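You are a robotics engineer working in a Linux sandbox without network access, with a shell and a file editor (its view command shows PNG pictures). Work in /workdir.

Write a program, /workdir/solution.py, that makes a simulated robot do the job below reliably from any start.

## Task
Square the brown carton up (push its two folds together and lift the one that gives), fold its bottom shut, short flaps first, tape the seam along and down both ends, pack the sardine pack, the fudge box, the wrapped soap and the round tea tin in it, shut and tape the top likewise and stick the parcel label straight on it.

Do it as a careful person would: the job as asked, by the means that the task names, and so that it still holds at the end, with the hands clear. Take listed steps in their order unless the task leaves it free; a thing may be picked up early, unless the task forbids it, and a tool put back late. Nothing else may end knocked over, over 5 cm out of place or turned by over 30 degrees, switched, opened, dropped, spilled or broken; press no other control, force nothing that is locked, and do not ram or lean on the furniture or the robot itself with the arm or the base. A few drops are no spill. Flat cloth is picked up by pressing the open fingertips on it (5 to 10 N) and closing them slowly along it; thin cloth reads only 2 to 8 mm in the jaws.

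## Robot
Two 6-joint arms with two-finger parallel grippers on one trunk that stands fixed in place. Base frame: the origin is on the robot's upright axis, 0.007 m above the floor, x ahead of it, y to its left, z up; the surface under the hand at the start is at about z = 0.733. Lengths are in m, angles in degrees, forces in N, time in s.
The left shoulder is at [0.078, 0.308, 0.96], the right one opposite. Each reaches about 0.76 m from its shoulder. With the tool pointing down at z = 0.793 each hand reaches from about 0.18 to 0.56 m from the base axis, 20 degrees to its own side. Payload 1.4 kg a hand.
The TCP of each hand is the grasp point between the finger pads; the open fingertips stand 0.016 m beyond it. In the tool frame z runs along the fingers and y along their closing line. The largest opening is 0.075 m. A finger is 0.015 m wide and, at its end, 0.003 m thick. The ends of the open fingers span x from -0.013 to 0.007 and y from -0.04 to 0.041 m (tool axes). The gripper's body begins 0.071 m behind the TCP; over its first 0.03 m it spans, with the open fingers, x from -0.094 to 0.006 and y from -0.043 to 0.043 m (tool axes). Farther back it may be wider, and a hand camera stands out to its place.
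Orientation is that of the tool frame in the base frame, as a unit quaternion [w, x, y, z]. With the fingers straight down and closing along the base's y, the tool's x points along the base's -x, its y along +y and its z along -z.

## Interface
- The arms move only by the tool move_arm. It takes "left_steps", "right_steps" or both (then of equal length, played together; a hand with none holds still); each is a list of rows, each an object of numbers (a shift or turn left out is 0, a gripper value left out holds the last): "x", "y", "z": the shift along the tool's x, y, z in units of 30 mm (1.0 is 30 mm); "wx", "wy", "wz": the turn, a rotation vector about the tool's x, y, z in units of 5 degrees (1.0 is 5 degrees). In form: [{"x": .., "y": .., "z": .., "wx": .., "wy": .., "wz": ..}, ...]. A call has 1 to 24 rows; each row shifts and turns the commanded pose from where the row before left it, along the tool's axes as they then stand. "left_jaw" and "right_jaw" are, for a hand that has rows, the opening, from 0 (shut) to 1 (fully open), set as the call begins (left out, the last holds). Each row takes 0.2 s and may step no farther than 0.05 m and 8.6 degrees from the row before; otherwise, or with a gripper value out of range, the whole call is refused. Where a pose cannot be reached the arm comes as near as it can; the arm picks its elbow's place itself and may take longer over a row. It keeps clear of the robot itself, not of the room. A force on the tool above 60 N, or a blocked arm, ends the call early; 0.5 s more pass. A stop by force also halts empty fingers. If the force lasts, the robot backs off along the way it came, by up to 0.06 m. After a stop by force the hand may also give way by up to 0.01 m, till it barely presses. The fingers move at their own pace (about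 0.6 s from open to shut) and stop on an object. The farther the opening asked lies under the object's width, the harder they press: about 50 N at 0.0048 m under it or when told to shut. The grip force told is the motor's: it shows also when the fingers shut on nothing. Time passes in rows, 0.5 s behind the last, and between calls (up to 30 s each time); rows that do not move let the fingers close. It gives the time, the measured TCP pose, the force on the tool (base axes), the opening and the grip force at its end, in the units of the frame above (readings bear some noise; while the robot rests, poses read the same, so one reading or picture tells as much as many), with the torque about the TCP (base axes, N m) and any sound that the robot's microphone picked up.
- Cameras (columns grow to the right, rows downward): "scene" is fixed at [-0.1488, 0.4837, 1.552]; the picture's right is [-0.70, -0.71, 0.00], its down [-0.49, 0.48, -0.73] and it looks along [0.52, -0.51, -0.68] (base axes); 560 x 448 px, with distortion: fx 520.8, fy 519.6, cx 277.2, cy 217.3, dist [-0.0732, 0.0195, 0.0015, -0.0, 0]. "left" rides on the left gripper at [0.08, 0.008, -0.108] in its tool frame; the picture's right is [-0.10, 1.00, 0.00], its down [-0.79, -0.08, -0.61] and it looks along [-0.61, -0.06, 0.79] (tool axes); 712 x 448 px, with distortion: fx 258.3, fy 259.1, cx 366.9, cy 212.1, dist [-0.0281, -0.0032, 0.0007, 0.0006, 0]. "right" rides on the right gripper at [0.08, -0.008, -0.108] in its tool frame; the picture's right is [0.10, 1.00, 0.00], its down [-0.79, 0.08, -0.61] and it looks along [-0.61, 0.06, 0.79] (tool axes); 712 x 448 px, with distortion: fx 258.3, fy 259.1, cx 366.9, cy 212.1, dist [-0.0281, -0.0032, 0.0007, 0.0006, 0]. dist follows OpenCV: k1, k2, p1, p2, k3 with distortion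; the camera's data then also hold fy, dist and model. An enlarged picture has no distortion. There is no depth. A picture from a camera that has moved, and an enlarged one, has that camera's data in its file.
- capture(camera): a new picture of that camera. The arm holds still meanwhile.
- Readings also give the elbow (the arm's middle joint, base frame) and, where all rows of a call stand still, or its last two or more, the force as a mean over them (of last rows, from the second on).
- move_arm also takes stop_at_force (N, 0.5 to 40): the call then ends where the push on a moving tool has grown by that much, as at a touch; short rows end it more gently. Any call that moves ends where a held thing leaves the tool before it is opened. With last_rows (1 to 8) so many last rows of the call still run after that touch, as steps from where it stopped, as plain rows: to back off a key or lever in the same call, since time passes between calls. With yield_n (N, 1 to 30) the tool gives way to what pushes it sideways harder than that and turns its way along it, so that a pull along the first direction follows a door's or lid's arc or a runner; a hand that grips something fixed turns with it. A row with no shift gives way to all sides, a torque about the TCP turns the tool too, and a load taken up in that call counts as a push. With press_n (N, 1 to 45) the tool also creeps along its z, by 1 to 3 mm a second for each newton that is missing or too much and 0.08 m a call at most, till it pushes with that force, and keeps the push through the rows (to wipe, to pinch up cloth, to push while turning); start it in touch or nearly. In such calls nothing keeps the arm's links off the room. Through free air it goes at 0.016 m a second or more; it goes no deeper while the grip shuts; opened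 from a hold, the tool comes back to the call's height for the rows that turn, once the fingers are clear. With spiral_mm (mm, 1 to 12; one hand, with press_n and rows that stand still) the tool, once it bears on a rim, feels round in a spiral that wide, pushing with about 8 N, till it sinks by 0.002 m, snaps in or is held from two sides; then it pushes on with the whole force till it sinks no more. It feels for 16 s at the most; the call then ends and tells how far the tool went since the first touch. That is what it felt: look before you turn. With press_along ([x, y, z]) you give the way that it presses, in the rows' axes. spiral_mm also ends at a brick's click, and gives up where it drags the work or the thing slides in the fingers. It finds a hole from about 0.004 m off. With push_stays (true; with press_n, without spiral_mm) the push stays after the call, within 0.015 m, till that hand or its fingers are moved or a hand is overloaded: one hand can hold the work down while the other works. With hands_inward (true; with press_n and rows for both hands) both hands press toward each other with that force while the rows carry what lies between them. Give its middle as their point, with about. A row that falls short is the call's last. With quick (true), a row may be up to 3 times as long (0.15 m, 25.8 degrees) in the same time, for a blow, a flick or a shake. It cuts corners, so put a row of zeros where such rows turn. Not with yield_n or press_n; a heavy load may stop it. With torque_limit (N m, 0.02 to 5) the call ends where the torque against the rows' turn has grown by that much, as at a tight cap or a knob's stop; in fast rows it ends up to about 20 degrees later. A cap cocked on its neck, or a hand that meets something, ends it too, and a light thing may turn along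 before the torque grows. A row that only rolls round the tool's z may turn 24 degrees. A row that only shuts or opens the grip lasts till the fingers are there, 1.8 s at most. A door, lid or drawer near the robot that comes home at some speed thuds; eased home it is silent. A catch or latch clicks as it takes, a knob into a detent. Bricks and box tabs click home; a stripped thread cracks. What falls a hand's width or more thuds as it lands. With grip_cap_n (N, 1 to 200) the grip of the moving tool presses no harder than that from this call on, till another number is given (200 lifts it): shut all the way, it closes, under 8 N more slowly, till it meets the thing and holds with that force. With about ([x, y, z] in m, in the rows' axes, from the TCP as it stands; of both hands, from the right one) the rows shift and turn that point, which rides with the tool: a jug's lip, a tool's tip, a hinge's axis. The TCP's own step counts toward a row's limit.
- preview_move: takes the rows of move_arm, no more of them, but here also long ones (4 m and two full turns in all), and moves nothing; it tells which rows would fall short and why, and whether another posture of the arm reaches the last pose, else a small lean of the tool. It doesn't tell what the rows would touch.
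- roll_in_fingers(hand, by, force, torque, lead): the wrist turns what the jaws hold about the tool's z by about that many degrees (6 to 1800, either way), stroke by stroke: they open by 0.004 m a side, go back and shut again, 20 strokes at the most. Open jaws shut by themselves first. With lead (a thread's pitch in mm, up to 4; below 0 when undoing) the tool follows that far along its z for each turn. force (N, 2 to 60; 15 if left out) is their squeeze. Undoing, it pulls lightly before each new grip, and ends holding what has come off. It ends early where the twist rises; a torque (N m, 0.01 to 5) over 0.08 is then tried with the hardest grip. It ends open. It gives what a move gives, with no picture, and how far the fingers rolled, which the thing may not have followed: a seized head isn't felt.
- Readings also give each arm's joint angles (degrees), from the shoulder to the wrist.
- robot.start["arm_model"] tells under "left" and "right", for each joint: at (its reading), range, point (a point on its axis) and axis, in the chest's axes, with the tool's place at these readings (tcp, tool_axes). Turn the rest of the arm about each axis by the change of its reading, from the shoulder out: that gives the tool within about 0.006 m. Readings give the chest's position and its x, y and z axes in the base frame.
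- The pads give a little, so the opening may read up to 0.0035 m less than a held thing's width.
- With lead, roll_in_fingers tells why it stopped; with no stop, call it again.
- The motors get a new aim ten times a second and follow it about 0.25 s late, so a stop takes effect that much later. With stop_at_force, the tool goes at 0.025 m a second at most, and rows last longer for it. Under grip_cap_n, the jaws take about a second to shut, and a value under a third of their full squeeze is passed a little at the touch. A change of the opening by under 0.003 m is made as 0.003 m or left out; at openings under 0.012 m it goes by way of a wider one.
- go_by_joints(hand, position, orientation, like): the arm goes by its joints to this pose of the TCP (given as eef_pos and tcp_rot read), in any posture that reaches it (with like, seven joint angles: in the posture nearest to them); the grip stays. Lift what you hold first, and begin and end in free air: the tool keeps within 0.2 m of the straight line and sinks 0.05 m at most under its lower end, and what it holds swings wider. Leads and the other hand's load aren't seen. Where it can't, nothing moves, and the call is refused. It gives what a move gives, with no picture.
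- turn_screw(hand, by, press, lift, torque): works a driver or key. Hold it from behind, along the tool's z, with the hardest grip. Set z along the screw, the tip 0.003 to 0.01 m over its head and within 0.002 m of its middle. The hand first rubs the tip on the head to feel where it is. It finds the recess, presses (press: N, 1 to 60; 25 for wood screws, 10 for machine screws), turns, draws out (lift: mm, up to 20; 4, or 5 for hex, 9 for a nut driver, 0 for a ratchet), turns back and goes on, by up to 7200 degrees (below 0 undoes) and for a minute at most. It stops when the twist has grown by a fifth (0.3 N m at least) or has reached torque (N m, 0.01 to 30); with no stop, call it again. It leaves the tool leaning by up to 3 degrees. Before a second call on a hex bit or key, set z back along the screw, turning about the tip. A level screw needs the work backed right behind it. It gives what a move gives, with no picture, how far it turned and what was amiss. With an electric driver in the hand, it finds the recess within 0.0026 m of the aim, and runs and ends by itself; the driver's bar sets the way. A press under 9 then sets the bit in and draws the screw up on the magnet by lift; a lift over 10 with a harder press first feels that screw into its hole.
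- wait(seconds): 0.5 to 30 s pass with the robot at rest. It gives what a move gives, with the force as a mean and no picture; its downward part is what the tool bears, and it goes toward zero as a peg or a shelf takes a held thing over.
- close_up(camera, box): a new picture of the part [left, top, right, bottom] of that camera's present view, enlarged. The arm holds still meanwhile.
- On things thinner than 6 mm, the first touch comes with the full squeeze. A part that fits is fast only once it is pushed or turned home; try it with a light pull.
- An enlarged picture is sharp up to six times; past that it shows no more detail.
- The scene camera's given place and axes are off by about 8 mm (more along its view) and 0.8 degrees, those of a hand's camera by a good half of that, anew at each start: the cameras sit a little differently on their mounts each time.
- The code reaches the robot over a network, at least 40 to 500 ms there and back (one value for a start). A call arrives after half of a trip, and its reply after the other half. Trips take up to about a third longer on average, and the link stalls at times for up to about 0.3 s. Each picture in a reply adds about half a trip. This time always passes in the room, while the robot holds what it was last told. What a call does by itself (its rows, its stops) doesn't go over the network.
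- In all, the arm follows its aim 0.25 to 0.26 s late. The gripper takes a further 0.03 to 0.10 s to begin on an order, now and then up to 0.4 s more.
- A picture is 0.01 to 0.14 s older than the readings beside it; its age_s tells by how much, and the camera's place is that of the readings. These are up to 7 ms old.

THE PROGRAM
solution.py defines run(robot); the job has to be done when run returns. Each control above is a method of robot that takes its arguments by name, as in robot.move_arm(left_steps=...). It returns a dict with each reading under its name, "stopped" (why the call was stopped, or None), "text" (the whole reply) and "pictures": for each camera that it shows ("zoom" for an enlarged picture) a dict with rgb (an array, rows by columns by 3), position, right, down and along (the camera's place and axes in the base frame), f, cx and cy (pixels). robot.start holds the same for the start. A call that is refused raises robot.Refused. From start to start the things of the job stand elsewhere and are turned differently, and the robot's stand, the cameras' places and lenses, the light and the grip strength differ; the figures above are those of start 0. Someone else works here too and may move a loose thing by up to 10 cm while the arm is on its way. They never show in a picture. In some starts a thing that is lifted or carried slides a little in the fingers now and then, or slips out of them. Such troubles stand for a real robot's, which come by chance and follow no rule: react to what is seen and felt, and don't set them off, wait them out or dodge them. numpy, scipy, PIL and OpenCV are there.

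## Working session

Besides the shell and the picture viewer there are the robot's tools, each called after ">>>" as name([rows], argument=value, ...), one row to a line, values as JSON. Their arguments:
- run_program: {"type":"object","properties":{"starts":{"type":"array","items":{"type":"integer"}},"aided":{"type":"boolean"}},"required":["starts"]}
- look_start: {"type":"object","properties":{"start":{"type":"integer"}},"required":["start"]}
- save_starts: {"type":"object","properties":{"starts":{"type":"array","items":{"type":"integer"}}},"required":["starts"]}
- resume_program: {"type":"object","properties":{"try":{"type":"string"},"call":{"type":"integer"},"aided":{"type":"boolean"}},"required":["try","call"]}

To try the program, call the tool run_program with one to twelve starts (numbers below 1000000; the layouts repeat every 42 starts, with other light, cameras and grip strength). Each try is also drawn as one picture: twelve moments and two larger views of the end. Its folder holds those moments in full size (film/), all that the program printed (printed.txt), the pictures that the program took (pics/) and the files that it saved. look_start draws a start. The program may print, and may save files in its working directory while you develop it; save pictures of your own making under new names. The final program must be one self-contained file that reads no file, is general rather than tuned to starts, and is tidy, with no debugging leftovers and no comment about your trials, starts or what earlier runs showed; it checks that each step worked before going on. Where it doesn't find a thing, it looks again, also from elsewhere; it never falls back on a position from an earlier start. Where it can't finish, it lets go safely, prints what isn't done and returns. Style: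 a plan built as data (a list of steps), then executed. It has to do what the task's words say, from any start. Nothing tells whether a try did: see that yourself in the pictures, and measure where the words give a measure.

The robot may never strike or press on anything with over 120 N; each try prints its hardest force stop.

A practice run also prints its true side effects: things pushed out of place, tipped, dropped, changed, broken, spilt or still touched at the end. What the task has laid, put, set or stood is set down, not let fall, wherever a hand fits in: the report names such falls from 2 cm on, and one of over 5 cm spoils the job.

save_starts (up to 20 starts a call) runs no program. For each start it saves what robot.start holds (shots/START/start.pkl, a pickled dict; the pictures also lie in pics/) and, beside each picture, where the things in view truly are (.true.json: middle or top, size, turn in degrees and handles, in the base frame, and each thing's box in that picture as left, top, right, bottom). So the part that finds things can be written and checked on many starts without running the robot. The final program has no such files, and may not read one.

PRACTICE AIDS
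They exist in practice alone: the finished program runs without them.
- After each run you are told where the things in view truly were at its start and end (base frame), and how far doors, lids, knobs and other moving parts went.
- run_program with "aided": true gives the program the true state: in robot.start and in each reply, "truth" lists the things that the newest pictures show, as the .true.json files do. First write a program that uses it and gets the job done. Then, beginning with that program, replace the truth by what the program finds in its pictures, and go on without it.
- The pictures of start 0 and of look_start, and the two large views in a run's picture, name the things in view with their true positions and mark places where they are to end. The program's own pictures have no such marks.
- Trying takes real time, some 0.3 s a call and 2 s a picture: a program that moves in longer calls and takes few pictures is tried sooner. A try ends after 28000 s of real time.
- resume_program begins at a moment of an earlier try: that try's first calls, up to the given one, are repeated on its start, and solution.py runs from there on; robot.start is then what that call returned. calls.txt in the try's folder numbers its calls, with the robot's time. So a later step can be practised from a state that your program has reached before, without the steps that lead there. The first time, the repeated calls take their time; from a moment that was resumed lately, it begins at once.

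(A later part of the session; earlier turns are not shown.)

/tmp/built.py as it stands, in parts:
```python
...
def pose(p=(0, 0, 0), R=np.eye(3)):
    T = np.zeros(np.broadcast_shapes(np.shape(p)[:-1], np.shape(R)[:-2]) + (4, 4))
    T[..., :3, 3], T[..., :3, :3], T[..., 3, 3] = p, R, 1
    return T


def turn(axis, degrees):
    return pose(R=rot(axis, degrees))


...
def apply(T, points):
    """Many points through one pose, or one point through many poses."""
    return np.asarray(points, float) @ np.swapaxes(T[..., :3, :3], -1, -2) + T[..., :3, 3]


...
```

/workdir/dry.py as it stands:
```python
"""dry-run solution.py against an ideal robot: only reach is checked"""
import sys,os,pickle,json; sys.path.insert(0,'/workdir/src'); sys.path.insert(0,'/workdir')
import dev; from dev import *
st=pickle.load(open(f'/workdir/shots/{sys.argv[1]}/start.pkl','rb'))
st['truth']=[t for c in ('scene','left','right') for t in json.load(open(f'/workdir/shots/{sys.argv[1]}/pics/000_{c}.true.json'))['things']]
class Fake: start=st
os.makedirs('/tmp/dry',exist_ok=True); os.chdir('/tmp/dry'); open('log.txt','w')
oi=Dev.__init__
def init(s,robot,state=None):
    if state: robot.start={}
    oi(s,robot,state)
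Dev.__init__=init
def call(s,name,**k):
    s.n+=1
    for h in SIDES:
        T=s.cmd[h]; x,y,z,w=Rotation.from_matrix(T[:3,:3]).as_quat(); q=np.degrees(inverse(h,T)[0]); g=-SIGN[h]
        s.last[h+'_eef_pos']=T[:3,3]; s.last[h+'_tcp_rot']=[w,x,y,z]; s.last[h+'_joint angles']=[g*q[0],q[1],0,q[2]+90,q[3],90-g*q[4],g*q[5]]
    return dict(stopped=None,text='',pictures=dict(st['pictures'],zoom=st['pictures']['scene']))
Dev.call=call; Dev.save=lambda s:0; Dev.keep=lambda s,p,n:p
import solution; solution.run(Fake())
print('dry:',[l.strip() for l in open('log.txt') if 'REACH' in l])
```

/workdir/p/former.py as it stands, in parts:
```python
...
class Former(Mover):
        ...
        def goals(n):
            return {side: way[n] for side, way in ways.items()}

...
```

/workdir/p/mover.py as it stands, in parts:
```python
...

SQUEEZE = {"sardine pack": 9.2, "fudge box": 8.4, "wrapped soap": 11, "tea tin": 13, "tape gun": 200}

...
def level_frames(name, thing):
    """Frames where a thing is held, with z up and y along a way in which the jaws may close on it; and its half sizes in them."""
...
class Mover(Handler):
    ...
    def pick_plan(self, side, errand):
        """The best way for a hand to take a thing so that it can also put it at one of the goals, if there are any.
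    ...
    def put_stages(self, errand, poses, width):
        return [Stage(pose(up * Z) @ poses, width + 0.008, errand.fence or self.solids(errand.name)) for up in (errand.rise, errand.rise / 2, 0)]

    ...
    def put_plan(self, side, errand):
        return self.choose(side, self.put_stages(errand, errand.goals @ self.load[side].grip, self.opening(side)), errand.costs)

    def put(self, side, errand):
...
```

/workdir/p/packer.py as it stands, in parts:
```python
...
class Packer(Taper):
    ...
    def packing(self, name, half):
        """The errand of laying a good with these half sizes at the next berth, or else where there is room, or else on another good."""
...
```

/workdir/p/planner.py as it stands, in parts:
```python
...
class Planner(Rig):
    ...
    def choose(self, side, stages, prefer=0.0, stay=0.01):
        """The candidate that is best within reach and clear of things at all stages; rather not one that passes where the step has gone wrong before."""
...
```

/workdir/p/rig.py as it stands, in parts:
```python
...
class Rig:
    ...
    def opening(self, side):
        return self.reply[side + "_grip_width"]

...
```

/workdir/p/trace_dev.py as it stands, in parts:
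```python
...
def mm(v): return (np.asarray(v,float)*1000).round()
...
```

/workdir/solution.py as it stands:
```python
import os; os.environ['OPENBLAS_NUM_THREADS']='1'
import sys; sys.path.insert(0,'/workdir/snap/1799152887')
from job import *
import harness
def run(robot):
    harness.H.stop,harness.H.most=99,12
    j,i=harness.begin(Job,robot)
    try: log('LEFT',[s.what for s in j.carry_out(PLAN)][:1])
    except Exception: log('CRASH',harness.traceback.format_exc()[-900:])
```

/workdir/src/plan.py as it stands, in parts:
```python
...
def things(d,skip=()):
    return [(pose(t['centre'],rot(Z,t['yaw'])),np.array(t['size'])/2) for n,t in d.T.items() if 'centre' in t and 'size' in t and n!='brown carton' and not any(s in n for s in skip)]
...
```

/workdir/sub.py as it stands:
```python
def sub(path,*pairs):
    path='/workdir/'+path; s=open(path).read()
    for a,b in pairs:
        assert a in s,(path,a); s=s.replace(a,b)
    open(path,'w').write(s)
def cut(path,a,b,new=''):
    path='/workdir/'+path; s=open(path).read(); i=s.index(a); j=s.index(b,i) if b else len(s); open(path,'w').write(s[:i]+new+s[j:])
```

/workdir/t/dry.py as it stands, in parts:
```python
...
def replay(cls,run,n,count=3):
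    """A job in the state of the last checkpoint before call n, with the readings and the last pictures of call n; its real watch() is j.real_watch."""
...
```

```bash
cd /workdir; sed -n 165,200p p/handler.py; sed -n 490,503p runs/135_start258/log.txt | cut -c1-200; sed -n 118,134p runs/135_start267/log.txt | cut -c1-200
```

```text
        far, turned = gap(self.watch(carton, free=()).pose, carton.pose)
        if far > within or turned > 5:
            raise Failed("the carton was moved")

    def step_back(self, *sides):
        """Take hands to where they see the carton; first one that is far over on the other's side."""
        middle = self.carton.pose[:3, 3]
        for side in sorted(sides or SIDES, key=lambda side: min(-0.1, SIGN[side] * (self.point(side) - middle)[1])):
            self.lookout(side, middle)

    def crowding(self, places, solids, others, room, overhang):
        """What it costs to move solids by each of these poses: for nearness to the others, to the trunk and to the rim of the free table."""
        balls = balls_round(solids, pose())
        centres = carry(places, balls)
        near = np.min([(distance(centres, solid) - balls[:, 3]).min(-1) for solid in others + TRUNK[:1]], 0)
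        outward = unit(np.roll(self.free, -1, 0) - self.free)[:, ::-1] * [1, -1]
        beyond = (centres[..., :2] @ outward.T - (outward * self.free).sum(1)).max((-1, -2))
        return 6 * np.maximum(0, 1 - near / room) ** 2 + 20 * (near < 0) + 5 * (near < room / 4) + (np.maximum(0, beyond) / overhang) ** 2

    def come_to(self, choices, openings=(0.0, 0.0), most=DOABLE):
        """Take each hand through free air to the first pose of its choice, and settle it there."""
        for choice in choices:
            if choice.cost > most:
                raise Failed(f"the {choice.side} hand lacks reach or room")
        for choice, opening in zip(choices, openings):
            self.go(choice.side, choice.poses[0], opening)
        self.creep({choice.side: choice.poses[0] for choice in choices}, tries=2)
1297      down 0 [-2 1 -4] [0 0 -5]
1303   seen tape gun 0.73/0.73 116 [651 -474 32] 39 ERR [4 3 3] 0.5 []
1303    gun is off by 96 46.5
1303    pick tape gun ((r 0.1))
1309   seen tape gun 0.66/0.66 115 [649 -474 31] 39 ERR [2 2 3] 0.3 []
1314    gripped tape gun 22 22 55.9
1315    lifted 22 56
1318    held tape gun 0.525 168 [-0 1 2] [-0 1 0] (ERR [5 2 1] roller [4 3 1])
1318    put tape gun ((r 0)) [460 -613 776]
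1322      down 16 [-2 2 -19] [1 -1 -3]
1323 FAILED return_gun the tape gun did not get down to its place (return_gun:157 move_gun:110 put:155)
1326     at failure TRUE [406 -205 52] yaw 129 roll 0 pitch 0 c 90 top [90 90 90 90] bot [90 90 90 90]
1338   seen carton 0.67/0.67 339 [404 -205 53] yaw 129 roll 0 pitch 0 c 90 top [90 90 90 90] bot [90 90 90 90] ERR [-1 -0 1] 0.1 [-0 -0 -0 -0 -0 0 -0 0 -0]
1344    held tape gun 0.709 75 [0 0 -0] [-0 -1 1] (ERR [2 2 -0] roller [2 2 -0])
396   seen carton 0.83/0.83 248 [425 -221 136] yaw 111 roll -180 pitch 0 c 92 top [0 3 0 0] bot [91 54 89 90] ERR [1 -2 -0] -0.4 [-0 0 -0 0 0 1 1 -1 -1]
405   seen carton 0.82/0.82 510 [427 -217 135] yaw 112 roll -180 pitch 0 c 91 top [0 3 -1 -0] bot [87 54 88 51] ERR [1 -4 -1] -0.3 [0 0 -0 -1 0 -1 1 0 -1]
405 STEP 9 fold_long | sim 606 wall 895 cpu 103
411   seen carton 0.82/0.82 510 [427 -217 135] yaw 112 roll -180 pitch 0 c 91 top [0 3 -1 -0] bot [87 54 88 51] ERR [1 -4 -1] -0.3 [0 0 -0 -1 -0 -1 1 0 -1]
411    shift 3.7 54.4 0.576 ((l 0) (r 0.5)) [436 -201] 128 0
417   seen carton 0.84/0.84 348 [426 -217 135] yaw 112 roll 180 pitch 0 c 91 top [0 3 -1 0] bot [88 53 87 52] ERR [0 -3 -1] -0.3 [0 0 1 -1 1 -0 -1 -1 -0]
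422     ([427 -217 135] (([-1 2 -2] [4 -11 -0]) ([3 -5 2] [-4 9 0]))) TRUE [426 -215 136] yaw 112 roll 180 pitch 0 c 90 top [0 2 -0 -0] bot [88 52 88 52]
424     ([427 -217 147] (([-2 3 1] [2 -7 2]) ([0 -3 -1] [-3 9 0]))) TRUE [428 -217 147] yaw 112 roll 180 pitch -1 c 90 top [0 2 -0 -0] bot [88 52 88 52]
427     ([436 -201 147] (([-1 1 -2] [7 -8 -0]) ([2 -3 2] [-6 8 0]))) TRUE [433 -201 147] yaw 130 roll 180 pitch 0 c 90 top [0 2 -0 -0] bot [88 52 88 52]
430     ([436 -201 135] (([-1 1 -1] [6 -8 1]) ([3 -2 2] [-6 8 -0]))) TRUE [433 -201 136] yaw 129 roll 180 pitch 0 c 90 top [0 2 -0 -0] bot [88 52 88 52]
437   seen carton 0.80/0.80 489 [436 -204 136] yaw 129 roll 180 pitch 1 c 90 top [0 3 -1 -1] bot [88 53 87 51] ERR [2 -3 -0] -0.8 [0 0 1 -0 -1 0 1 -1 -0]
437 STEP 10 set_for_taping | sim 642 wall 947 cpu 111
440    pick tape gun ((r 2.1))
444   seen tape gun 0.56/0.56 273 [724 -651 29] 7 ERR [4 3 0] 1 []
444    pick tape gun ((right 21.1 margin -5 lack [0 0] q [-44 66 -48 63 14 122]))
444 FAILED tape the right hand lacks reach or room (tape:118 take_gun:139 take:117 come_to:188)
447     at failure TRUE [434 -202 136] yaw 129 roll -180 pitch 0 c 90 top [0 2 -0 -0] bot [88 52 88 52]
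```

```bash
cd /workdir; grep -n "def check_held" -A32 p/handler.py; grep -n "def turn" -A4 p/geometry.py; grep -n "def replay" -A28 t/dry.py; grep -n "put_plan\|choice.index" p/*.py | cut -c1-160
```

```text
77:    def check_held(self, side):
78-        """See that the hand still has its thing, and how that sits in the jaws by now."""
79-        load, hand = self.load[side], self.hand(side)
80-        if self.opening(side) < 0.012:
81-            raise Failed(f"the {load.name} slipped out of the jaws")
82-
83-        def slid(v, frame=hand):
84-            return load.thing._replace(pose=frame @ nudge(v) @ load.thing.pose)
85-
86-        def fit_lower(by):
87-            guess = np.r_[-by * hand[2, :3] * [1, 0, 1], np.zeros(3)]
88-            return fit(views, lambda v: shape(load.name, slid(v)), guess, [0.006, 0.002, 0.006, 0.02, 0.15, 0.02], self.blockers(load.name), 0.006)
89-
90-        views = self.look(around=corners(shape(load.name, slid(np.zeros(6)))))
91-        result = fit_lower(0)
92-        if result.match < (0.6 if load.name in GOODS else 0.4):
93-            result = max([result, *map(fit_lower, (0.011, 0.022, 0.033))], key=lambda other: other.match + 0.15 * (other is result))
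94-        peek("fit", load.name, views, result.eyes, shape(load.name, slid(result.values)), result.match)  #D
95-        log("   held", load.name, result.match, result.count, mm(result.values[:3]), np.degrees(result.values[3:]).round(), peek("held", load.name, slid(result.values)))  #D
96-        if result.match > 0.4:
97-            self.hold(side, load.name, slid(result.values, pose()), load.grip @ inv(nudge(result.values)))
98-
99-    def unload(self, side):
100-        load = self.load[side]
101-        if load.name:
102-            self.things[load.name] = load.thing._replace(pose=self.hand(side) @ load.thing.pose)
103-        self.load[side] = Load()
104-
105-    def release(self, side, opening):
106-        """Let go, and open wider if the jaws stick, or the thing has turned and is wedged in them."""
107-        self.unload(side)
108-        self.ease(side)
109-        for wider in (0, 0.007, 0.014):
47:def turn(axis, degrees):
48-    return pose(R=rot(axis, degrees))
49-
50-
51-def inv(T):
32:def replay(cls,run,n,count=3):
33-    """A job in the state of the last checkpoint before call n, with the readings and the last pictures of call n; its real watch() is j.real_watch."""
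34-    import harness,os,types
35-    ck=[f for f in sorted(glob.glob(f'/workdir/runs/{run}/ck*.pkl')) if int(f[-8:-4])<=n][-1]
36-    j=from_ck(cls,ck[14:]); shots=[]
37-    for k in range(n-count+1,n+1):
38-        d=pickle.load(open(f'/workdir/runs/{run}/shot{k:03d}.pkl','rb')); r=j.reply=d['last']; p=d['pic']
39-        cam=min(SIDES,key=lambda s:np.linalg.norm(np.array(r[s+'_eef_pos'])-p['position'])); cam=cam if np.linalg.norm(np.array(r[cam+'_eef_pos'])-p['position'])<.2 else 'scene'
40-        shots.append(j.snapshot(cam,p))
41-    j.restart(*SIDES); harness.H.T=d['T']; harness.H.job=j; j.true=harness.true_carton()
42-    j.look=lambda *a,**k:[j.view(s) for s in shots]; j.real_watch=types.MethodType(cls.watch,j); return j
p/gunner.py:76:        return choice, opening, rests[n[choice.index]]
p/mover.py:67:        return choice.cost, choice, grips[choice.index // (len(leans) * len(frames))], frames[choice.index % len(frames)], opening
p/mover.py:135:    def put_plan(self, side, errand):
p/mover.py:140:        choice, width = self.put_plan(side, errand), self.opening(side)
p/mover.py:141:        log("   put", errand.name, why(choice), mm(errand.goals[choice.index][:3, 3]))  #D
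p/packer.py:88:            carton, choice = self.carton, self.put_plan("right", self.packing(name, half))
```

```bash
cd /workdir/t; cat > tin.py <<'E'
from dry import *
from job import *
j=replay(Job,'135_start269',1084,1)
c=j.carton
for name,p,yaw in (("sardine pack",(.482,-.209),118),("wrapped soap",(.442,-.107),117),("fudge box",(.411,-.213),119)):
    j.things[name]=j.packed[name]._replace(pose=c.pose@j.packed[name].pose)
    print(name,j.things[name].pose[:3,3].round(3))
t=j.things["tea tin"]; P=t.pose.copy(); P[:2,3]=.298,-.373; j.things["tea tin"]=t._replace(pose=P)
half=level_frames("tea tin",j.things["tea tin"])[1]
e=j.packing("tea tin",half)
print(len(e.goals), [(apply(inv(c.pose),g[:3,3])*1000).round().tolist()+[round(k,1)] for g,k in zip(e.goals[:len(e.goals)//2],e.costs)])
cost,ch,grip,frame,op=j.pick_plan("right",e)
print(cost,grip.round(2))
for tilt in range(-15,16,3):
    x=j.choose("right",j.put_stages(e,e.goals@grip@turn(Y,tilt),.049),e.costs); print(tilt,round(x.cost,1),j.why,(apply(inv(c.pose),e.goals[x.index][:3,3])*1000).round())
E
OPENBLAS_NUM_THREADS=1 timeout 120 python3 tin.py 2>&1 | cut -c1-700
```

```text
sardine pack [ 0.48  -0.206  0.77 ]
wrapped soap [ 0.438 -0.107  0.771]
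fudge box [ 0.408 -0.213  0.775]
6 [[-42.0, -46.0, 11.0, np.float64(2.0)], [-14.0, 20.0, 15.0, np.float64(0.0)], [66.0, -56.0, 12.0, np.float64(2.0)]]
0.00826989537323516 [[-0.95  0.   -0.31 -0.  ]
 [ 0.    1.    0.    0.  ]
 [ 0.31  0.   -0.95  0.01]
 [ 0.    0.    0.    1.  ]]
-15 13.0 ('right', np.float64(13.03), 'margin', 2, 'lack', array([0. , 0. , 0.6]), 'q', array([ 22.,  17., -15.,  86.,  -2., -96.])) [-14.  20.  15.]
-12 2.8 ('right', np.float64(2.83), 'margin', 3, 'lack', array([0. , 0. , 0.6]), 'q', array([ 24.,  17., -14.,  85.,  -6., -95.])) [-14.  20.  15.]
-9 2.7 ('right', np.float64(2.68), 'margin', 4, 'lack', array([0. , 0. , 0.6]), 'q', array([ 25.,  16., -13.,  84.,  -9., -93.])) [-14.  20.  15.]
-6 2.5 ('right', np.float64(2.54), 'margin', 5, 'lack', array([0. , 0. , 0.6]), 'q', array([ 26.,  16., -12.,  83., -12., -92.])) [-14.  20.  15.]
-3 2.4 ('right', np.float64(2.42), 'margin', 5, 'lack', array([0. , 0. , 0.6]), 'q', array([ 28.,  16., -11.,  82., -15., -90.])) [-14.  20.  15.]
0 2.3 ('right', np.float64(2.31), 'margin', 6, 'lack', array([0. , 0.1, 0.6]), 'q', array([ 29.,  16., -10.,  82., -18., -89.])) [-14.  20.  15.]
3 3.4 ('right', np.float64(3.41), 'margin', 7, 'lack', array([0. , 0.2, 0.8]), 'q', array([ 30.,  16.,  -9.,  81., -21., -88.])) [-14.  20.  15.]
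6 6.1 ('right', np.float64(6.07), 'margin', 27, 'lack', array([0. , 0.5, 1. ]), 'q', array([ 27.,  16.,  -3.,  56., -23., -91.])) [-42. -46.  11.]
9 6.7 ('right', np.float64(6.73), 'margin', 28, 'lack', array([0. , 0.7, 1.1]), 'q', array([ 28.,  16.,  -2.,  56., -27., -90.])) [-42. -46.  11.]
12 7.5 ('right', np.float64(7.53), 'margin', 29, 'lack', array([0. , 0.8, 1.2]), 'q', array([ 29.,  17.,  -2.,  55., -30., -89.])) [-42. -46.  11.]
15 9.8 ('right', np.float64(9.77), 'margin', 30, 'lack', array([0. , 1. , 1.4]), 'q', array([ 30.,  18.,  -1.,  55., -33., -88.])) [-42. -46.  11.]
```

```bash
cd /workdir; cat > e1.py <<'E'
from sub import *
sub('p/mover.py',
 ("""        return self.choose(side, self.put_stages(errand, errand.goals @ self.load[side].grip, self.opening(side)), errand.costs)
""", '''        """The best way to set down what the hand holds. A good may come down a little askew, since it swivels between the pads."""
        tilts = np.array([0, -7, 7] if errand.name in GOODS else [0])
        poses = (errand.goals @ turn(Y, tilts)[:, None]).reshape(-1, 4, 4) @ self.load[side].grip
        return self.choose(side, self.put_stages(errand, poses, self.opening(side)), np.add.outer(np.abs(tilts) / 3, errand.costs).ravel())
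'''),
 ("mm(errand.goals[choice.index][:3, 3]))", "mm(errand.goals[choice.index % len(errand.goals)][:3, 3]), choice.index // len(errand.goals))"))
E
PYTHONPATH=. python3 e1.py; (cd t; OPENBLAS_NUM_THREADS=1 timeout 300 python3 smoke.py 2>&1 | tail -20) & python3 build.py; wait; cp solution.py snap/built_136.py; wc solution.py; grep -n "#D\|log(\|peek(\|open(\|^import\|^from" solution.py; python3 -c "import solution; print(len(solution.PLAN))"; python3 -m pyflakes solution.py 2>&1 | head
```

```text
twice: set() set() unused: []
/workdir/solution.py 3100 lines
clear_fold ok; lay_handy ok; open_up: the left hand lacks reach or room; square ok; crease_short ok; set_for_folding ok; fold_short ok; fold_long ok; set_for_taping ok; tape: the tape did not stick all along; return_gun ok; turn_over ok; 
 pack CRASH ['pack:96', 'look_inside:27'] 'NoneType' object is not subscriptable
; take_label: the jaws shut on something thicker than the label; 
 lay_label CRASH ['lay_label:91', 'label_way:16'] 'NoneType' object has no attribute 'pose'
; 
 press_label CRASH ['press_label:124', 'refit:106', 'fit:167'] object of type 'NoneType' has no len()
; the jaws missed the tape gun; the jaws missed the tape gun; the jaws missed the tape gun; haul ok
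  3100  22945 185380 solution.py
6:import itertools
7:import math
8:from collections import namedtuple
10:import cv2
11:import numpy as np
12:from scipy.optimize import least_squares
13:from scipy.spatial import KDTree
14:from scipy.spatial.transform import Rotation
314:        logs = np.log(cv2.GaussianBlur(self.rgb.astype(np.float32), (0, 0), 0.8) + 6)
1841:    def break_open(self, carton, attempt):
2013:                self.break_open(self.carton, attempt)
27
python3.13: No module named pyflakes
```

>>> run_program(starts=[400,401,402,403,404,405,406,407,408,409,410,411], aided=false)

```text
start 400: the program ran to its end; ended at 1899 s after 1266 calls; force stops 0; side effects: none; picture: runs/136_start400/film.png
truly, at the start (base frame, m): brown carton middle [0.385, -0.159, 0.747], turned -93.0 degrees; sardine pack middle [0.343, 0.199, 0.76], turned 28.0 degrees; brown carton inside top [0.341, -0.157, 0.834], turned -93.0 degrees; fudge box middle [0.315, 0.049, 0.764], turned 40.0 degrees; wrapped soap middle [0.509, 0.211, 0.759], turned 98.0 degrees; round tea tin middle [0.458, 0.062, 0.764], turned 16.0 degrees; parcel label middle [0.608, 0.048, 0.821], turned -83.0 degrees; brown carton left bottom flap middle [0.297, -0.12, 0.754], turned to 0.0 degrees (shut 90.0, open 0.0); brown carton front bottom flap middle [0.292, -0.155, 0.747], turned to 0.0 degrees (shut 90.0, open 0.0); brown carton left wall middle [0.387, -0.124, 0.754], turned to 2.0 degrees (shut 90.0, open 0.0); brown carton left top flap middle [0.477, -0.129, 0.754], turned to 0.0 degrees (shut 90.0, open 0.0); brown carton front top flap middle [0.479, -0.164, 0.747], turned to 0.0 degrees (shut 90.0, open 0.0); brown carton back bottom flap middle [0.283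, -0.324, 0.757], turned to 0.0 degrees (shut 90.0, open 0.0); brown carton back wall middle [0.377, -0.329, 0.757], turned to 178.0 degrees (shut 90.0, open 0.0); brown carton right bottom flap middle [0.285, -0.36, 0.75], turned to -0.0 degrees (shut 90.0, open 0.0); brown carton right wall middle [0.375, -0.364, 0.75], turned to 2.0 degrees (shut 90.0, open 0.0)
truly, at the end (base frame, m): brown carton middle [0.483, -0.148, 0.798], turned -49.0 degrees; parcel label middle [0.417, -0.206, 0.85], turned -140.0 degrees; brown carton back top flap middle [0.384, -0.234, 0.848], turned to 90.2 degrees (shut 90.0, open 0.0); brown carton back wall middle [0.352, -0.262, 0.798], turned to 90.2 degrees (shut 90.0, open 0.0); brown carton right top flap middle [0.469, -0.265, 0.845], turned to 89.9 degrees (shut 90.0, open 0.0); brown carton left top flap middle [0.366, -0.145, 0.845], turned to 89.9 degrees (shut 90.0, open 0.0); brown carton left wall middle [0.338, -0.113, 0.798], turned to 89.8 degrees (shut 90.0, open 0.0); brown carton right wall middle [0.497, -0.297, 0.798], turned to 89.8 degrees (shut 90.0, open 0.0); brown carton front top flap middle [0.45, -0.176, 0.848], turned to 90.2 degrees (shut 90.0, open 0.0); blue tape gun middle [0.438, -0.546, 0.774], turned 23.0 degrees; label feeder middle [0.633, 0.051, 0.783], turned -83.0 degrees
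truly, parts that move: brown carton left bottom flap turns from 90 (shut) to 0 (open) degrees: 0 at the start, -1.5 to 135.1 on the way, 89.7 at the end; brown carton front bottom flap turns from 90 (shut) to 0 (open) degrees: 0 at the start, -1.2 to 90.3 on the way, 90 at the end; brown carton left wall turns from 90 (shut) to 0 (open) degrees: 2 at the start, 2 to 135 on the way, 89.8 at the end; brown carton left top flap turns from 90 (shut) to 0 (open) degrees: 0 at the start, -1.8 to 118.9 on the way, 89.9 at the end; brown carton front top flap turns from 90 (shut) to 0 (open) degrees: 0 at the start, -0.2 to 90.3 on the way, 90.2 at the end; brown carton back bottom flap turns from 90 (shut) to 0 (open) degrees: 0 at the start, -18.3 to 90.3 on the way, 90 at the end; brown carton back wall turns from 90 (shut) to 0 (open) degrees: 178 at the start, 45 to 178 on the way, 90.2 at the end; brown carton right bottom flap turns from 90 (shut) to 0 (open) degrees: -0 at the start, -0.6 to 132.1 on the way, 89.7 at the end
The parcel is packed, taped and labelled.

start 401: the program ran to its end; ended at 2130 s after 1425 calls; force stops 0; side effects: none; picture: runs/136_start401/film.png
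truly, at the start (base frame, m): brown carton middle [0.451, -0.136, 0.744], turned -78.0 degrees; sardine pack middle [0.267, 0.203, 0.755], turned -6.0 degrees; brown carton inside top [0.407, -0.145, 0.831], turned -78.0 degrees; fudge box middle [0.345, 0.028, 0.761], turned -104.0 degrees; wrapped soap middle [0.395, 0.211, 0.755], turned -160.0 degrees; round tea tin middle [0.457, 0.034, 0.762], turned 175.0 degrees; parcel label middle [0.518, 0.145, 0.817], turned -78.0 degrees; brown carton left bottom flap middle [0.355, -0.12, 0.751], turned to 0.0 degrees (shut 90.0, open 0.0); brown carton front bottom flap middle [0.359, -0.156, 0.744], turned to 0.0 degrees (shut 90.0, open 0.0); brown carton left wall middle [0.443, -0.102, 0.751], turned to 2.0 degrees (shut 90.0, open 0.0); brown carton back bottom flap middle [0.395, -0.322, 0.754], turned to 0.0 degrees (shut 90.0, open 0.0); brown carton back wall middle [0.486, -0.302, 0.754], turned to 178.0 degrees (shut 90.0, open 0.0); brown carton right bottom flap middle [0.406, -0.355, 0.747], turned to -0.0 degrees (shut 90.0, open 0.0); brown carton left top flap middle [0.531, -0.083, 0.751], turned to 0.0 degrees (shut 90.0, open 0.0); brown carton front top flap middle [0.542, -0.116, 0.744], turned to 0.0 degrees (shut 90.0, open 0.0); label feeder middle [0.543, 0.15, 0.78], turned -78.0 degrees
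truly, at the end (base frame, m): brown carton middle [0.498, -0.141, 0.794], turned -48.0 degrees; parcel label middle [0.433, -0.194, 0.847], turned -138.0 degrees; brown carton back top flap middle [0.402, -0.229, 0.845], turned to 90.2 degrees (shut 90.0, open 0.0); brown carton back wall middle [0.37, -0.258, 0.794], turned to 90.2 degrees (shut 90.0, open 0.0); brown carton right top flap middle [0.487, -0.258, 0.841], turned to 89.9 degrees (shut 90.0, open 0.0); brown carton left top flap middle [0.381, -0.141, 0.841], turned to 89.9 degrees (shut 90.0, open 0.0); label feeder middle [0.543, 0.15, 0.78], turned -78.0 degrees; brown carton left wall middle [0.352, -0.109, 0.794], turned to 89.8 degrees (shut 90.0, open 0.0); brown carton right wall middle [0.515, -0.29, 0.794], turned to 89.8 degrees (shut 90.0, open 0.0); brown carton back bottom flap middle [0.402, -0.229, 0.744], turned to 90.0 degrees (shut 90.0, open 0.0); brown carton front top flap middle [0.466, -0.17, 0.845], turned to 90.2 degrees (shut 90.0, open 0.0); blue tape gun middle [0.556, -0.573, 0.771], turned 29.0 degrees
truly, parts that move: brown carton left bottom flap turns from 90 (shut) to 0 (open) degrees: 0 at the start, -2.9 to 137.3 on the way, 89.7 at the end; brown carton front bottom flap turns from 90 (shut) to 0 (open) degrees: 0 at the start, -1.6 to 90.3 on the way, 90 at the end; brown carton left wall turns from 90 (shut) to 0 (open) degrees: 2 at the start, 2 to 135 on the way, 89.8 at the end; brown carton back bottom flap turns from 90 (shut) to 0 (open) degrees: 0 at the start, -17.3 to 90.3 on the way, 90 at the end; brown carton back wall turns from 90 (shut) to 0 (open) degrees: 178 at the start, 45 to 178 on the way, 90.2 at the end; brown carton right bottom flap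 turns from 90 (shut) to 0 (open) degrees: -0 at the start, -0.3 to 129.7 on the way, 89.7 at the end; brown carton left top flap turns from 90 (shut) to 0 (open) degrees: 0 at the start, 0 to 116.6 on the way, 89.9 at the end; brown carton front top flap turns from 90 (shut) to 0 (open) degrees: 0 at the start, -1 to 90.3 on the way, 90.2 at the end
Could not pack the fudge box: the fudge box slid in the jaws.
The parcel is packed, taped and labelled.

start 402: the program ran to its end; ended at 1679 s after 831 calls; force stops 1, the hardest at 96 N; side effects: none; picture: runs/136_start402/film.png
truly, at the start (base frame, m): brown carton middle [0.293, -0.375, 0.737], turned -125.0 degrees; sardine pack middle [0.378, 0.081, 0.748], turned 76.0 degrees; brown carton inside top [0.257, -0.35, 0.824], turned -125.0 degrees; fudge box middle [0.251, -0.143, 0.752], turned -20.0 degrees; wrapped soap middle [0.444, -0.12, 0.748], turned -28.0 degrees; round tea tin middle [0.348, -0.191, 0.756], turned -135.0 degrees; parcel label middle [0.517, -0.227, 0.81], turned -134.0 degrees; brown carton left top flap middle [0.387, -0.398, 0.744], turned to 0.0 degrees (shut 90.0, open 0.0); brown carton front top flap middle [0.37, -0.429, 0.737], turned to 0.0 degrees (shut 90.0, open 0.0); brown carton left wall middle [0.313, -0.347, 0.744], turned to 2.0 degrees (shut 90.0, open 0.0); brown carton back top flap middle [0.274, -0.569, 0.747], turned to 0.0 degrees (shut 90.0, open 0.0); brown carton back wall middle [0.197, -0.515, 0.747], turned to 178.0 degrees (shut 90.0, open 0.0); brown carton left bottom flap middle [0.239, -0.295, 0.744], turned to 0.0 degrees (shut 90.0, open 0.0); brown carton front bottom flap middle [0.216, -0.322, 0.737], turned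 to 0.0 degrees (shut 90.0, open 0.0); brown carton back bottom flap middle [0.12, -0.462, 0.747], turned to 0.0 degrees (shut 90.0, open 0.0); brown carton right bottom flap middle [0.103, -0.493, 0.74], turned to -0.0 degrees (shut 90.0, open 0.0)
truly, at the end (base frame, m): brown carton middle [0.319, -0.443, 0.737], turned -104.0 degrees; sardine pack middle [0.378, 0.081, 0.748], turned 76.0 degrees; brown carton inside top [0.275, -0.432, 0.824], turned -104.0 degrees; fudge box middle [0.299, -0.003, 0.752], turned 45.0 degrees; wrapped soap middle [0.449, -0.079, 0.748], turned -45.0 degrees; round tea tin middle [0.523, -0.45, 0.756], turned 125.0 degrees; parcel label middle [0.517, -0.227, 0.81], turned -134.0 degrees; brown carton front bottom flap middle [0.228, -0.42, 0.737], turned to 0.0 degrees (shut 90.0, open 0.0); brown carton back bottom flap middle [0.187, -0.585, 0.747], turned to 0.3 degrees (shut 90.0, open 0.0); brown carton left bottom flap middle [0.24, -0.387, 0.744], turned to 0.3 degrees (shut 90.0, open 0.0); brown carton back wall middle [0.278, -0.608, 0.747], turned to 178.0 degrees (shut 90.0, open 0.0); brown carton left wall middle [0.327, -0.409, 0.744], turned to 2.0 degrees (shut 90.0, open 0.0); brown carton right bottom flap middle [0.182, -0.62, 0.74], turned to 0.0 degrees (shut 90.0, open 0.0); brown carton front top flap middle [0.41, -0.465, 0.737], turned to -0.1 degrees (shut 90.0, open 0.0); brown carton left top flap middle [0.414, -0.43, 0.744], turned to 0.4 degrees (shut 90.0, open 0.0); brown carton back top flap middle [0.369, -0.63, 0.747], turned to 0.3 degrees (shut 90.0, open 0.0)
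truly, parts that move: brown carton left top flap turns from 90 (shut) to 0 (open) degrees: 0 at the start, 0 to 0.4 on the way, 0.4 at the end; brown carton front top flap turns from 90 (shut) to 0 (open) degrees: 0 at the start, -0.1 to 0.1 on the way, -0.1 at the end; brown carton left wall turns from 90 (shut) to 0 (open) degrees: 2 at the start, 2 to 2 on the way, 2 at the end; brown carton back top flap turns from 90 (shut) to 0 (open) degrees: 0 at the start, 0 to 0.4 on the way, 0.3 at the end; brown carton back wall turns from 90 (shut) to 0 (open) degrees: 178 at the start, 178 to 178 on the way, 178 at the end; brown carton left bottom flap turns from 90 (shut) to 0 (open) degrees: 0 at the start, 0 to 0.3 on the way, 0.3 at the end; brown carton front bottom flap turns from 90 (shut) to 0 (open) degrees: 0 at the start, 0 to 0 on the way, 0 at the end; brown carton back bottom flap turns from 90 (shut) to 0 (open) degrees: 0 at the start, 0 to 0.4 on the way, 0.3 at the end
Could not open the carton and stand it up: the right hand lacks reach or room.
Could not open the carton and stand it up: the right hand lacks reach or room.
Could not open the carton and stand it up: the right hand lacks reach or room.
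Could not open the carton and stand it up: the right hand lacks reach or room.
Could not open the carton and stand it up: the right hand lacks reach or room.
Could not open the carton and stand it up: stopped in row 3 (right hand): the force on the tool passed its limit at 96 N (the readings are from after the stop); the commanded pose is now the measured one.
Not done: open the carton and stand it up; square the carton; crease the short bottom flaps; set the carton handy for folding; fold the short bottom flaps; fold the long bottom flaps; set the carton handy for taping; tape the bottom; put the tape gun down; turn the carton over; pack the sardine pack; pack the fudge box; pack the wrapped soap; pack the tea tin; set the carton handy for folding; crease the short top flaps; fold the short top flaps; fold the long top flaps; set the carton handy for taping; tape the top; put the tape gun back; take the label; lay the label on the carton; press the label down.

start 403: the program ran to its end; ended at 2090 s after 1445 calls; force stops 0; side effects: none; picture: runs/136_start403/film.png
truly, at the start (base frame, m): brown carton middle [0.534, -0.347, 0.737], turned -94.0 degrees; sardine pack middle [0.37, 0.06, 0.75], turned 55.0 degrees; brown carton inside top [0.489, -0.344, 0.824], turned -94.0 degrees; fudge box middle [0.4, -0.096, 0.755], turned 102.0 degrees; wrapped soap middle [0.509, 0.004, 0.749], turned 175.0 degrees; round tea tin middle [0.513, -0.162, 0.754], turned -92.0 degrees; parcel label middle [0.621, -0.076, 0.81], turned -113.0 degrees; brown carton front bottom flap middle [0.44, -0.34, 0.737], turned to 0.0 degrees (shut 90.0, open 0.0); brown carton left bottom flap middle [0.446, -0.306, 0.744], turned to 0.0 degrees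 (shut 90.0, open 0.0); brown carton back bottom flap middle [0.428, -0.51, 0.747], turned to 0.0 degrees (shut 90.0, open 0.0); brown carton right bottom flap middle [0.43, -0.545, 0.74], turned to -0.0 degrees (shut 90.0, open 0.0); brown carton left wall middle [0.536, -0.312, 0.744], turned to 2.0 degrees (shut 90.0, open 0.0); brown carton back wall middle [0.522, -0.516, 0.747], turned to 178.0 degrees (shut 90.0, open 0.0); brown carton right wall middle [0.519, -0.552, 0.74], turned to 2.0 degrees (shut 90.0, open 0.0); brown carton left top flap middle [0.626, -0.318, 0.744], turned to 0.0 degrees (shut 90.0, open 0.0); brown carton front top flap middle [0.627, -0.353, 0.737], turned to 0.0 degrees (shut 90.0, open 0.0)
truly, at the end (base frame, m): brown carton middle [0.5, -0.148, 0.788], turned -51.0 degrees; parcel label middle [0.431, -0.205, 0.84], turned -141.0 degrees; brown carton back top flap middle [0.399, -0.231, 0.838], turned to 90.2 degrees (shut 90.0, open 0.0); brown carton back wall middle [0.366, -0.258, 0.788], turned to 90.2 degrees (shut 90.0, open 0.0); brown carton right top flap middle [0.483, -0.264, 0.835], turned to 89.9 degrees (shut 90.0, open 0.0); brown carton left top flap middle [0.383, -0.142, 0.835], turned to 89.9 degrees (shut 90.0, open 0.0); brown carton left wall middle [0.356, -0.109, 0.788], turned to 89.8 degrees (shut 90.0, open 0.0); brown carton right wall middle [0.51, -0.298, 0.788], turned to 89.8 degrees (shut 90.0, open 0.0); brown carton back bottom flap middle [0.399, -0.231, 0.737], turned to 90.0 degrees (shut 90.0, open 0.0); brown carton front top flap middle [0.467, -0.175, 0.838], turned to 90.2 degrees (shut 90.0, open 0.0); label feeder middle [0.645, -0.086, 0.773], turned -113.0 degrees
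truly, parts that move: brown carton front bottom flap turns from 90 (shut) to 0 (open) degrees: 0 at the start, -0.7 to 90.3 on the way, 90 at the end; brown carton left bottom flap turns from 90 (shut) to 0 (open) degrees: 0 at the start, 0 to 131.4 on the way, 89.7 at the end; brown carton back bottom flap turns from 90 (shut) to 0 (open) degrees: 0 at the start, -7.8 to 90.3 on the way, 90 at the end; brown carton right bottom flap turns from 90 (shut) to 0 (open) degrees: -0 at the start, -1.5 to 133.2 on the way, 89.7 at the end; brown carton left wall turns from 90 (shut) to 0 (open) degrees: 2 at the start, 2 to 135 on the way, 89.8 at the end; brown carton back wall turns from 90 (shut) to 0 (open) degrees: 178 at the start, 45 to 178 on the way, 90.2 at the end; brown carton right wall turns from 90 (shut) to 0 (open) degrees: 2 at the start, 2 to 135 on the way, 89.8 at the end; brown carton left top flap turns from 90 (shut) to 0 (open) degrees: 0 at the start, -1.7 to 122.8 on the way, 89.9 at the end
Could not lay the flat carton handy: stopped in row 7 (left hand): the held thing left the tool; the commanded pose is now the measured one.
The parcel is packed, taped and labelled.

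start 404: the program ran to its end; ended at 2396 s after 1513 calls; force stops 0; side effects: none; picture: runs/136_start404/film.png
truly, at the start (base frame, m): brown carton middle [0.482, -0.251, 0.742], turned -47.0 degrees; sardine pack middle [0.361, 0.168, 0.753], turned 54.0 degrees; brown carton inside top [0.45, -0.282, 0.828], turned -47.0 degrees; fudge box middle [0.425, -0.029, 0.759], turned 170.0 degrees; wrapped soap middle [0.506, 0.107, 0.754], turned -136.0 degrees; round tea tin middle [0.507, 0.245, 0.759], turned 35.0 degrees; parcel label middle [0.624, 0.083, 0.815], turned -113.0 degrees; brown carton left bottom flap middle [0.392, -0.287, 0.749], turned to 0.0 degrees (shut 90.0, open 0.0); brown carton left wall middle [0.458, -0.226, 0.749], turned to 2.0 degrees (shut 90.0, open 0.0); brown carton front bottom flap middle [0.414, -0.315, 0.742], turned to 0.1 degrees (shut 90.0, open 0.0); brown carton left top flap middle [0.524, -0.164, 0.749], turned to 0.0 degrees (shut 90.0, open 0.0); brown carton front top flap middle [0.551, -0.187, 0.742], turned to 0.0 degrees (shut 90.0, open 0.0); label feeder middle [0.648, 0.073, 0.777], turned -113.0 degrees; brown carton back bottom flap middle [0.529, -0.44, 0.751], turned to 0.0 degrees (shut 90.0, open 0.0); brown carton back wall middle [0.598, -0.376, 0.751], turned to 178.0 degrees (shut 90.0, open 0.0)
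truly, at the end (base frame, m): brown carton middle [0.496, -0.147, 0.792], turned -50.0 degrees; parcel label middle [0.429, -0.204, 0.845], turned -140.0 degrees; brown carton back top flap middle [0.397, -0.231, 0.843], turned to 90.2 degrees (shut 90.0, open 0.0); brown carton back wall middle [0.364, -0.259, 0.792], turned to 90.1 degrees (shut 90.0, open 0.0); brown carton right top flap middle [0.481, -0.263, 0.839], turned to 89.9 degrees (shut 90.0, open 0.0); brown carton left top flap middle [0.379, -0.143, 0.839], turned to 89.9 degrees (shut 90.0, open 0.0); brown carton right wall middle [0.509, -0.296, 0.792], turned to 89.9 degrees (shut 90.0, open 0.0); brown carton left wall middle [0.351, -0.11, 0.792], turned to 89.9 degrees (shut 90.0, open 0.0); brown carton front top flap middle [0.463, -0.175, 0.843], turned to 90.2 degrees (shut 90.0, open 0.0); label feeder middle [0.648, 0.073, 0.777], turned -113.0 degrees; blue tape gun middle [0.502, -0.621, 0.769], turned -3.0 degrees
truly, parts that move: brown carton left bottom flap turns from 90 (shut) to 0 (open) degrees: 0 at the start, -2.3 to 140.3 on the way, 89.7 at the end; brown carton left wall turns from 90 (shut) to 0 (open) degrees: 2 at the start, 2 to 135 on the way, 89.9 at the end; brown carton front bottom flap turns from 90 (shut) to 0 (open) degrees: 0.1 at the start, -0.3 to 90.3 on the way, 90 at the end; brown carton left top flap turns from 90 (shut) to 0 (open) degrees: 0 at the start, 0 to 128 on the way, 89.9 at the end; brown carton front top flap turns from 90 (shut) to 0 (open) degrees: 0 at the start, -0.1 to 90.3 on the way, 90.2 at the end; brown carton back bottom flap turns from 90 (shut) to 0 (open) degrees: 0 at the start, -6 to 90.3 on the way, 90 at the end; brown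 carton back wall turns from 90 (shut) to 0 (open) degrees: 178 at the start, 45 to 178 on the way, 90.1 at the end; brown carton back top flap turns from 90 (shut) to 0 (open) degrees: -0 at the start, -0.2 to 90.3 on the way, 90.2 at the end
Could not tape the bottom: the fingers met something on their way to the tape gun.
The parcel is packed, taped and labelled.

start 405: the program ran to its end; ended at 2455 s after 1716 calls; force stops 0; side effects: none; picture: runs/136_start405/film.png
truly, at the start (base frame, m): brown carton middle [0.463, -0.193, 0.751], turned -81.0 degrees; sardine pack middle [0.264, 0.27, 0.762], turned 137.0 degrees; brown carton inside top [0.419, -0.2, 0.837], turned -81.0 degrees; fudge box middle [0.258, 0.009, 0.767], turned 115.0 degrees; wrapped soap middle [0.47, 0.239, 0.763], turned 141.0 degrees; round tea tin middle [0.332, 0.166, 0.769], turned 57.0 degrees; parcel label middle [0.445, 0.077, 0.824], turned -61.0 degrees; brown carton left bottom flap middle [0.368, -0.172, 0.758], turned to 0.0 degrees (shut 90.0, open 0.0); brown carton front bottom flap middle [0.37, -0.207, 0.751], turned to 0.0 degrees (shut 90.0, open 0.0); brown carton left wall middle [0.457, -0.158, 0.758], turned to 2.0 degrees (shut 90.0, open 0.0); brown carton back bottom flap middle [0.396, -0.375, 0.761], turned to 0.0 degrees (shut 90.0, open 0.0); brown carton back wall middle [0.489, -0.361, 0.761], turned to 178.0 degrees (shut 90.0, open 0.0); brown carton left top flap middle [0.546, -0.145, 0.758], turned to 0.0 degrees (shut 90.0, open 0.0); brown carton right bottom flap middle [0.405, -0.409, 0.754], turned to -0.0 degrees (shut 90.0, open 0.0); brown carton front top flap middle [0.555, -0.179, 0.751], turned to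 0.0 degrees (shut 90.0, open 0.0); brown carton right wall middle [0.494, -0.396, 0.754], turned to 2.0 degrees (shut 90.0, open 0.0)
truly, at the end (base frame, m): brown carton middle [0.484, -0.148, 0.801], turned -55.0 degrees; parcel label middle [0.409, -0.195, 0.854], turned -145.0 degrees; brown carton back top flap middle [0.377, -0.223, 0.852], turned to 90.2 degrees (shut 90.0, open 0.0); brown carton back wall middle [0.342, -0.248, 0.801], turned to 90.1 degrees (shut 90.0, open 0.0); brown carton right top flap middle [0.458, -0.262, 0.848], turned to 89.9 degrees (shut 90.0, open 0.0); label feeder middle [0.465, 0.093, 0.786], turned -60.0 degrees; brown carton left top flap middle [0.367, -0.133, 0.848], turned to 90.0 degrees (shut 90.0, open 0.0); brown carton right wall middle [0.483, -0.297, 0.801], turned to 89.9 degrees (shut 90.0, open 0.0); brown carton left wall middle [0.342, -0.098, 0.801], turned to 89.9 degrees (shut 90.0, open 0.0); brown carton front top flap middle [0.448, -0.172, 0.852], turned to 90.2 degrees (shut 90.0, open 0.0); blue tape gun middle [0.434, -0.569, 0.778], turned 25.0 degrees
truly, parts that move: brown carton left bottom flap turns from 90 (shut) to 0 (open) degrees: 0 at the start, -2.1 to 134.8 on the way, 89.7 at the end; brown carton front bottom flap turns from 90 (shut) to 0 (open) degrees: 0 at the start, -1 to 90.3 on the way, 90 at the end; brown carton left wall turns from 90 (shut) to 0 (open) degrees: 2 at the start, 2 to 135 on the way, 89.9 at the end; brown carton back bottom flap turns from 90 (shut) to 0 (open) degrees: 0 at the start, -8.5 to 90.3 on the way, 90 at the end; brown carton back wall turns from 90 (shut) to 0 (open) degrees: 178 at the start, 45 to 178 on the way, 90.1 at the end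; brown carton left top flap turns from 90 (shut) to 0 (open) degrees: 0 at the start, -1.8 to 119.9 on the way, 90 at the end; brown carton right bottom flap turns from 90 (shut) to 0 (open) degrees: -0 at the start, -1.2 to 130.9 on the way, 89.7 at the end; brown carton front top flap turns from 90 (shut) to 0 (open) degrees: 0 at the start, -0.5 to 90.3 on the way, 90.2 at the end
Could not lay the tape gun clear of the flat carton: the fingers met something on their way to the tape gun.
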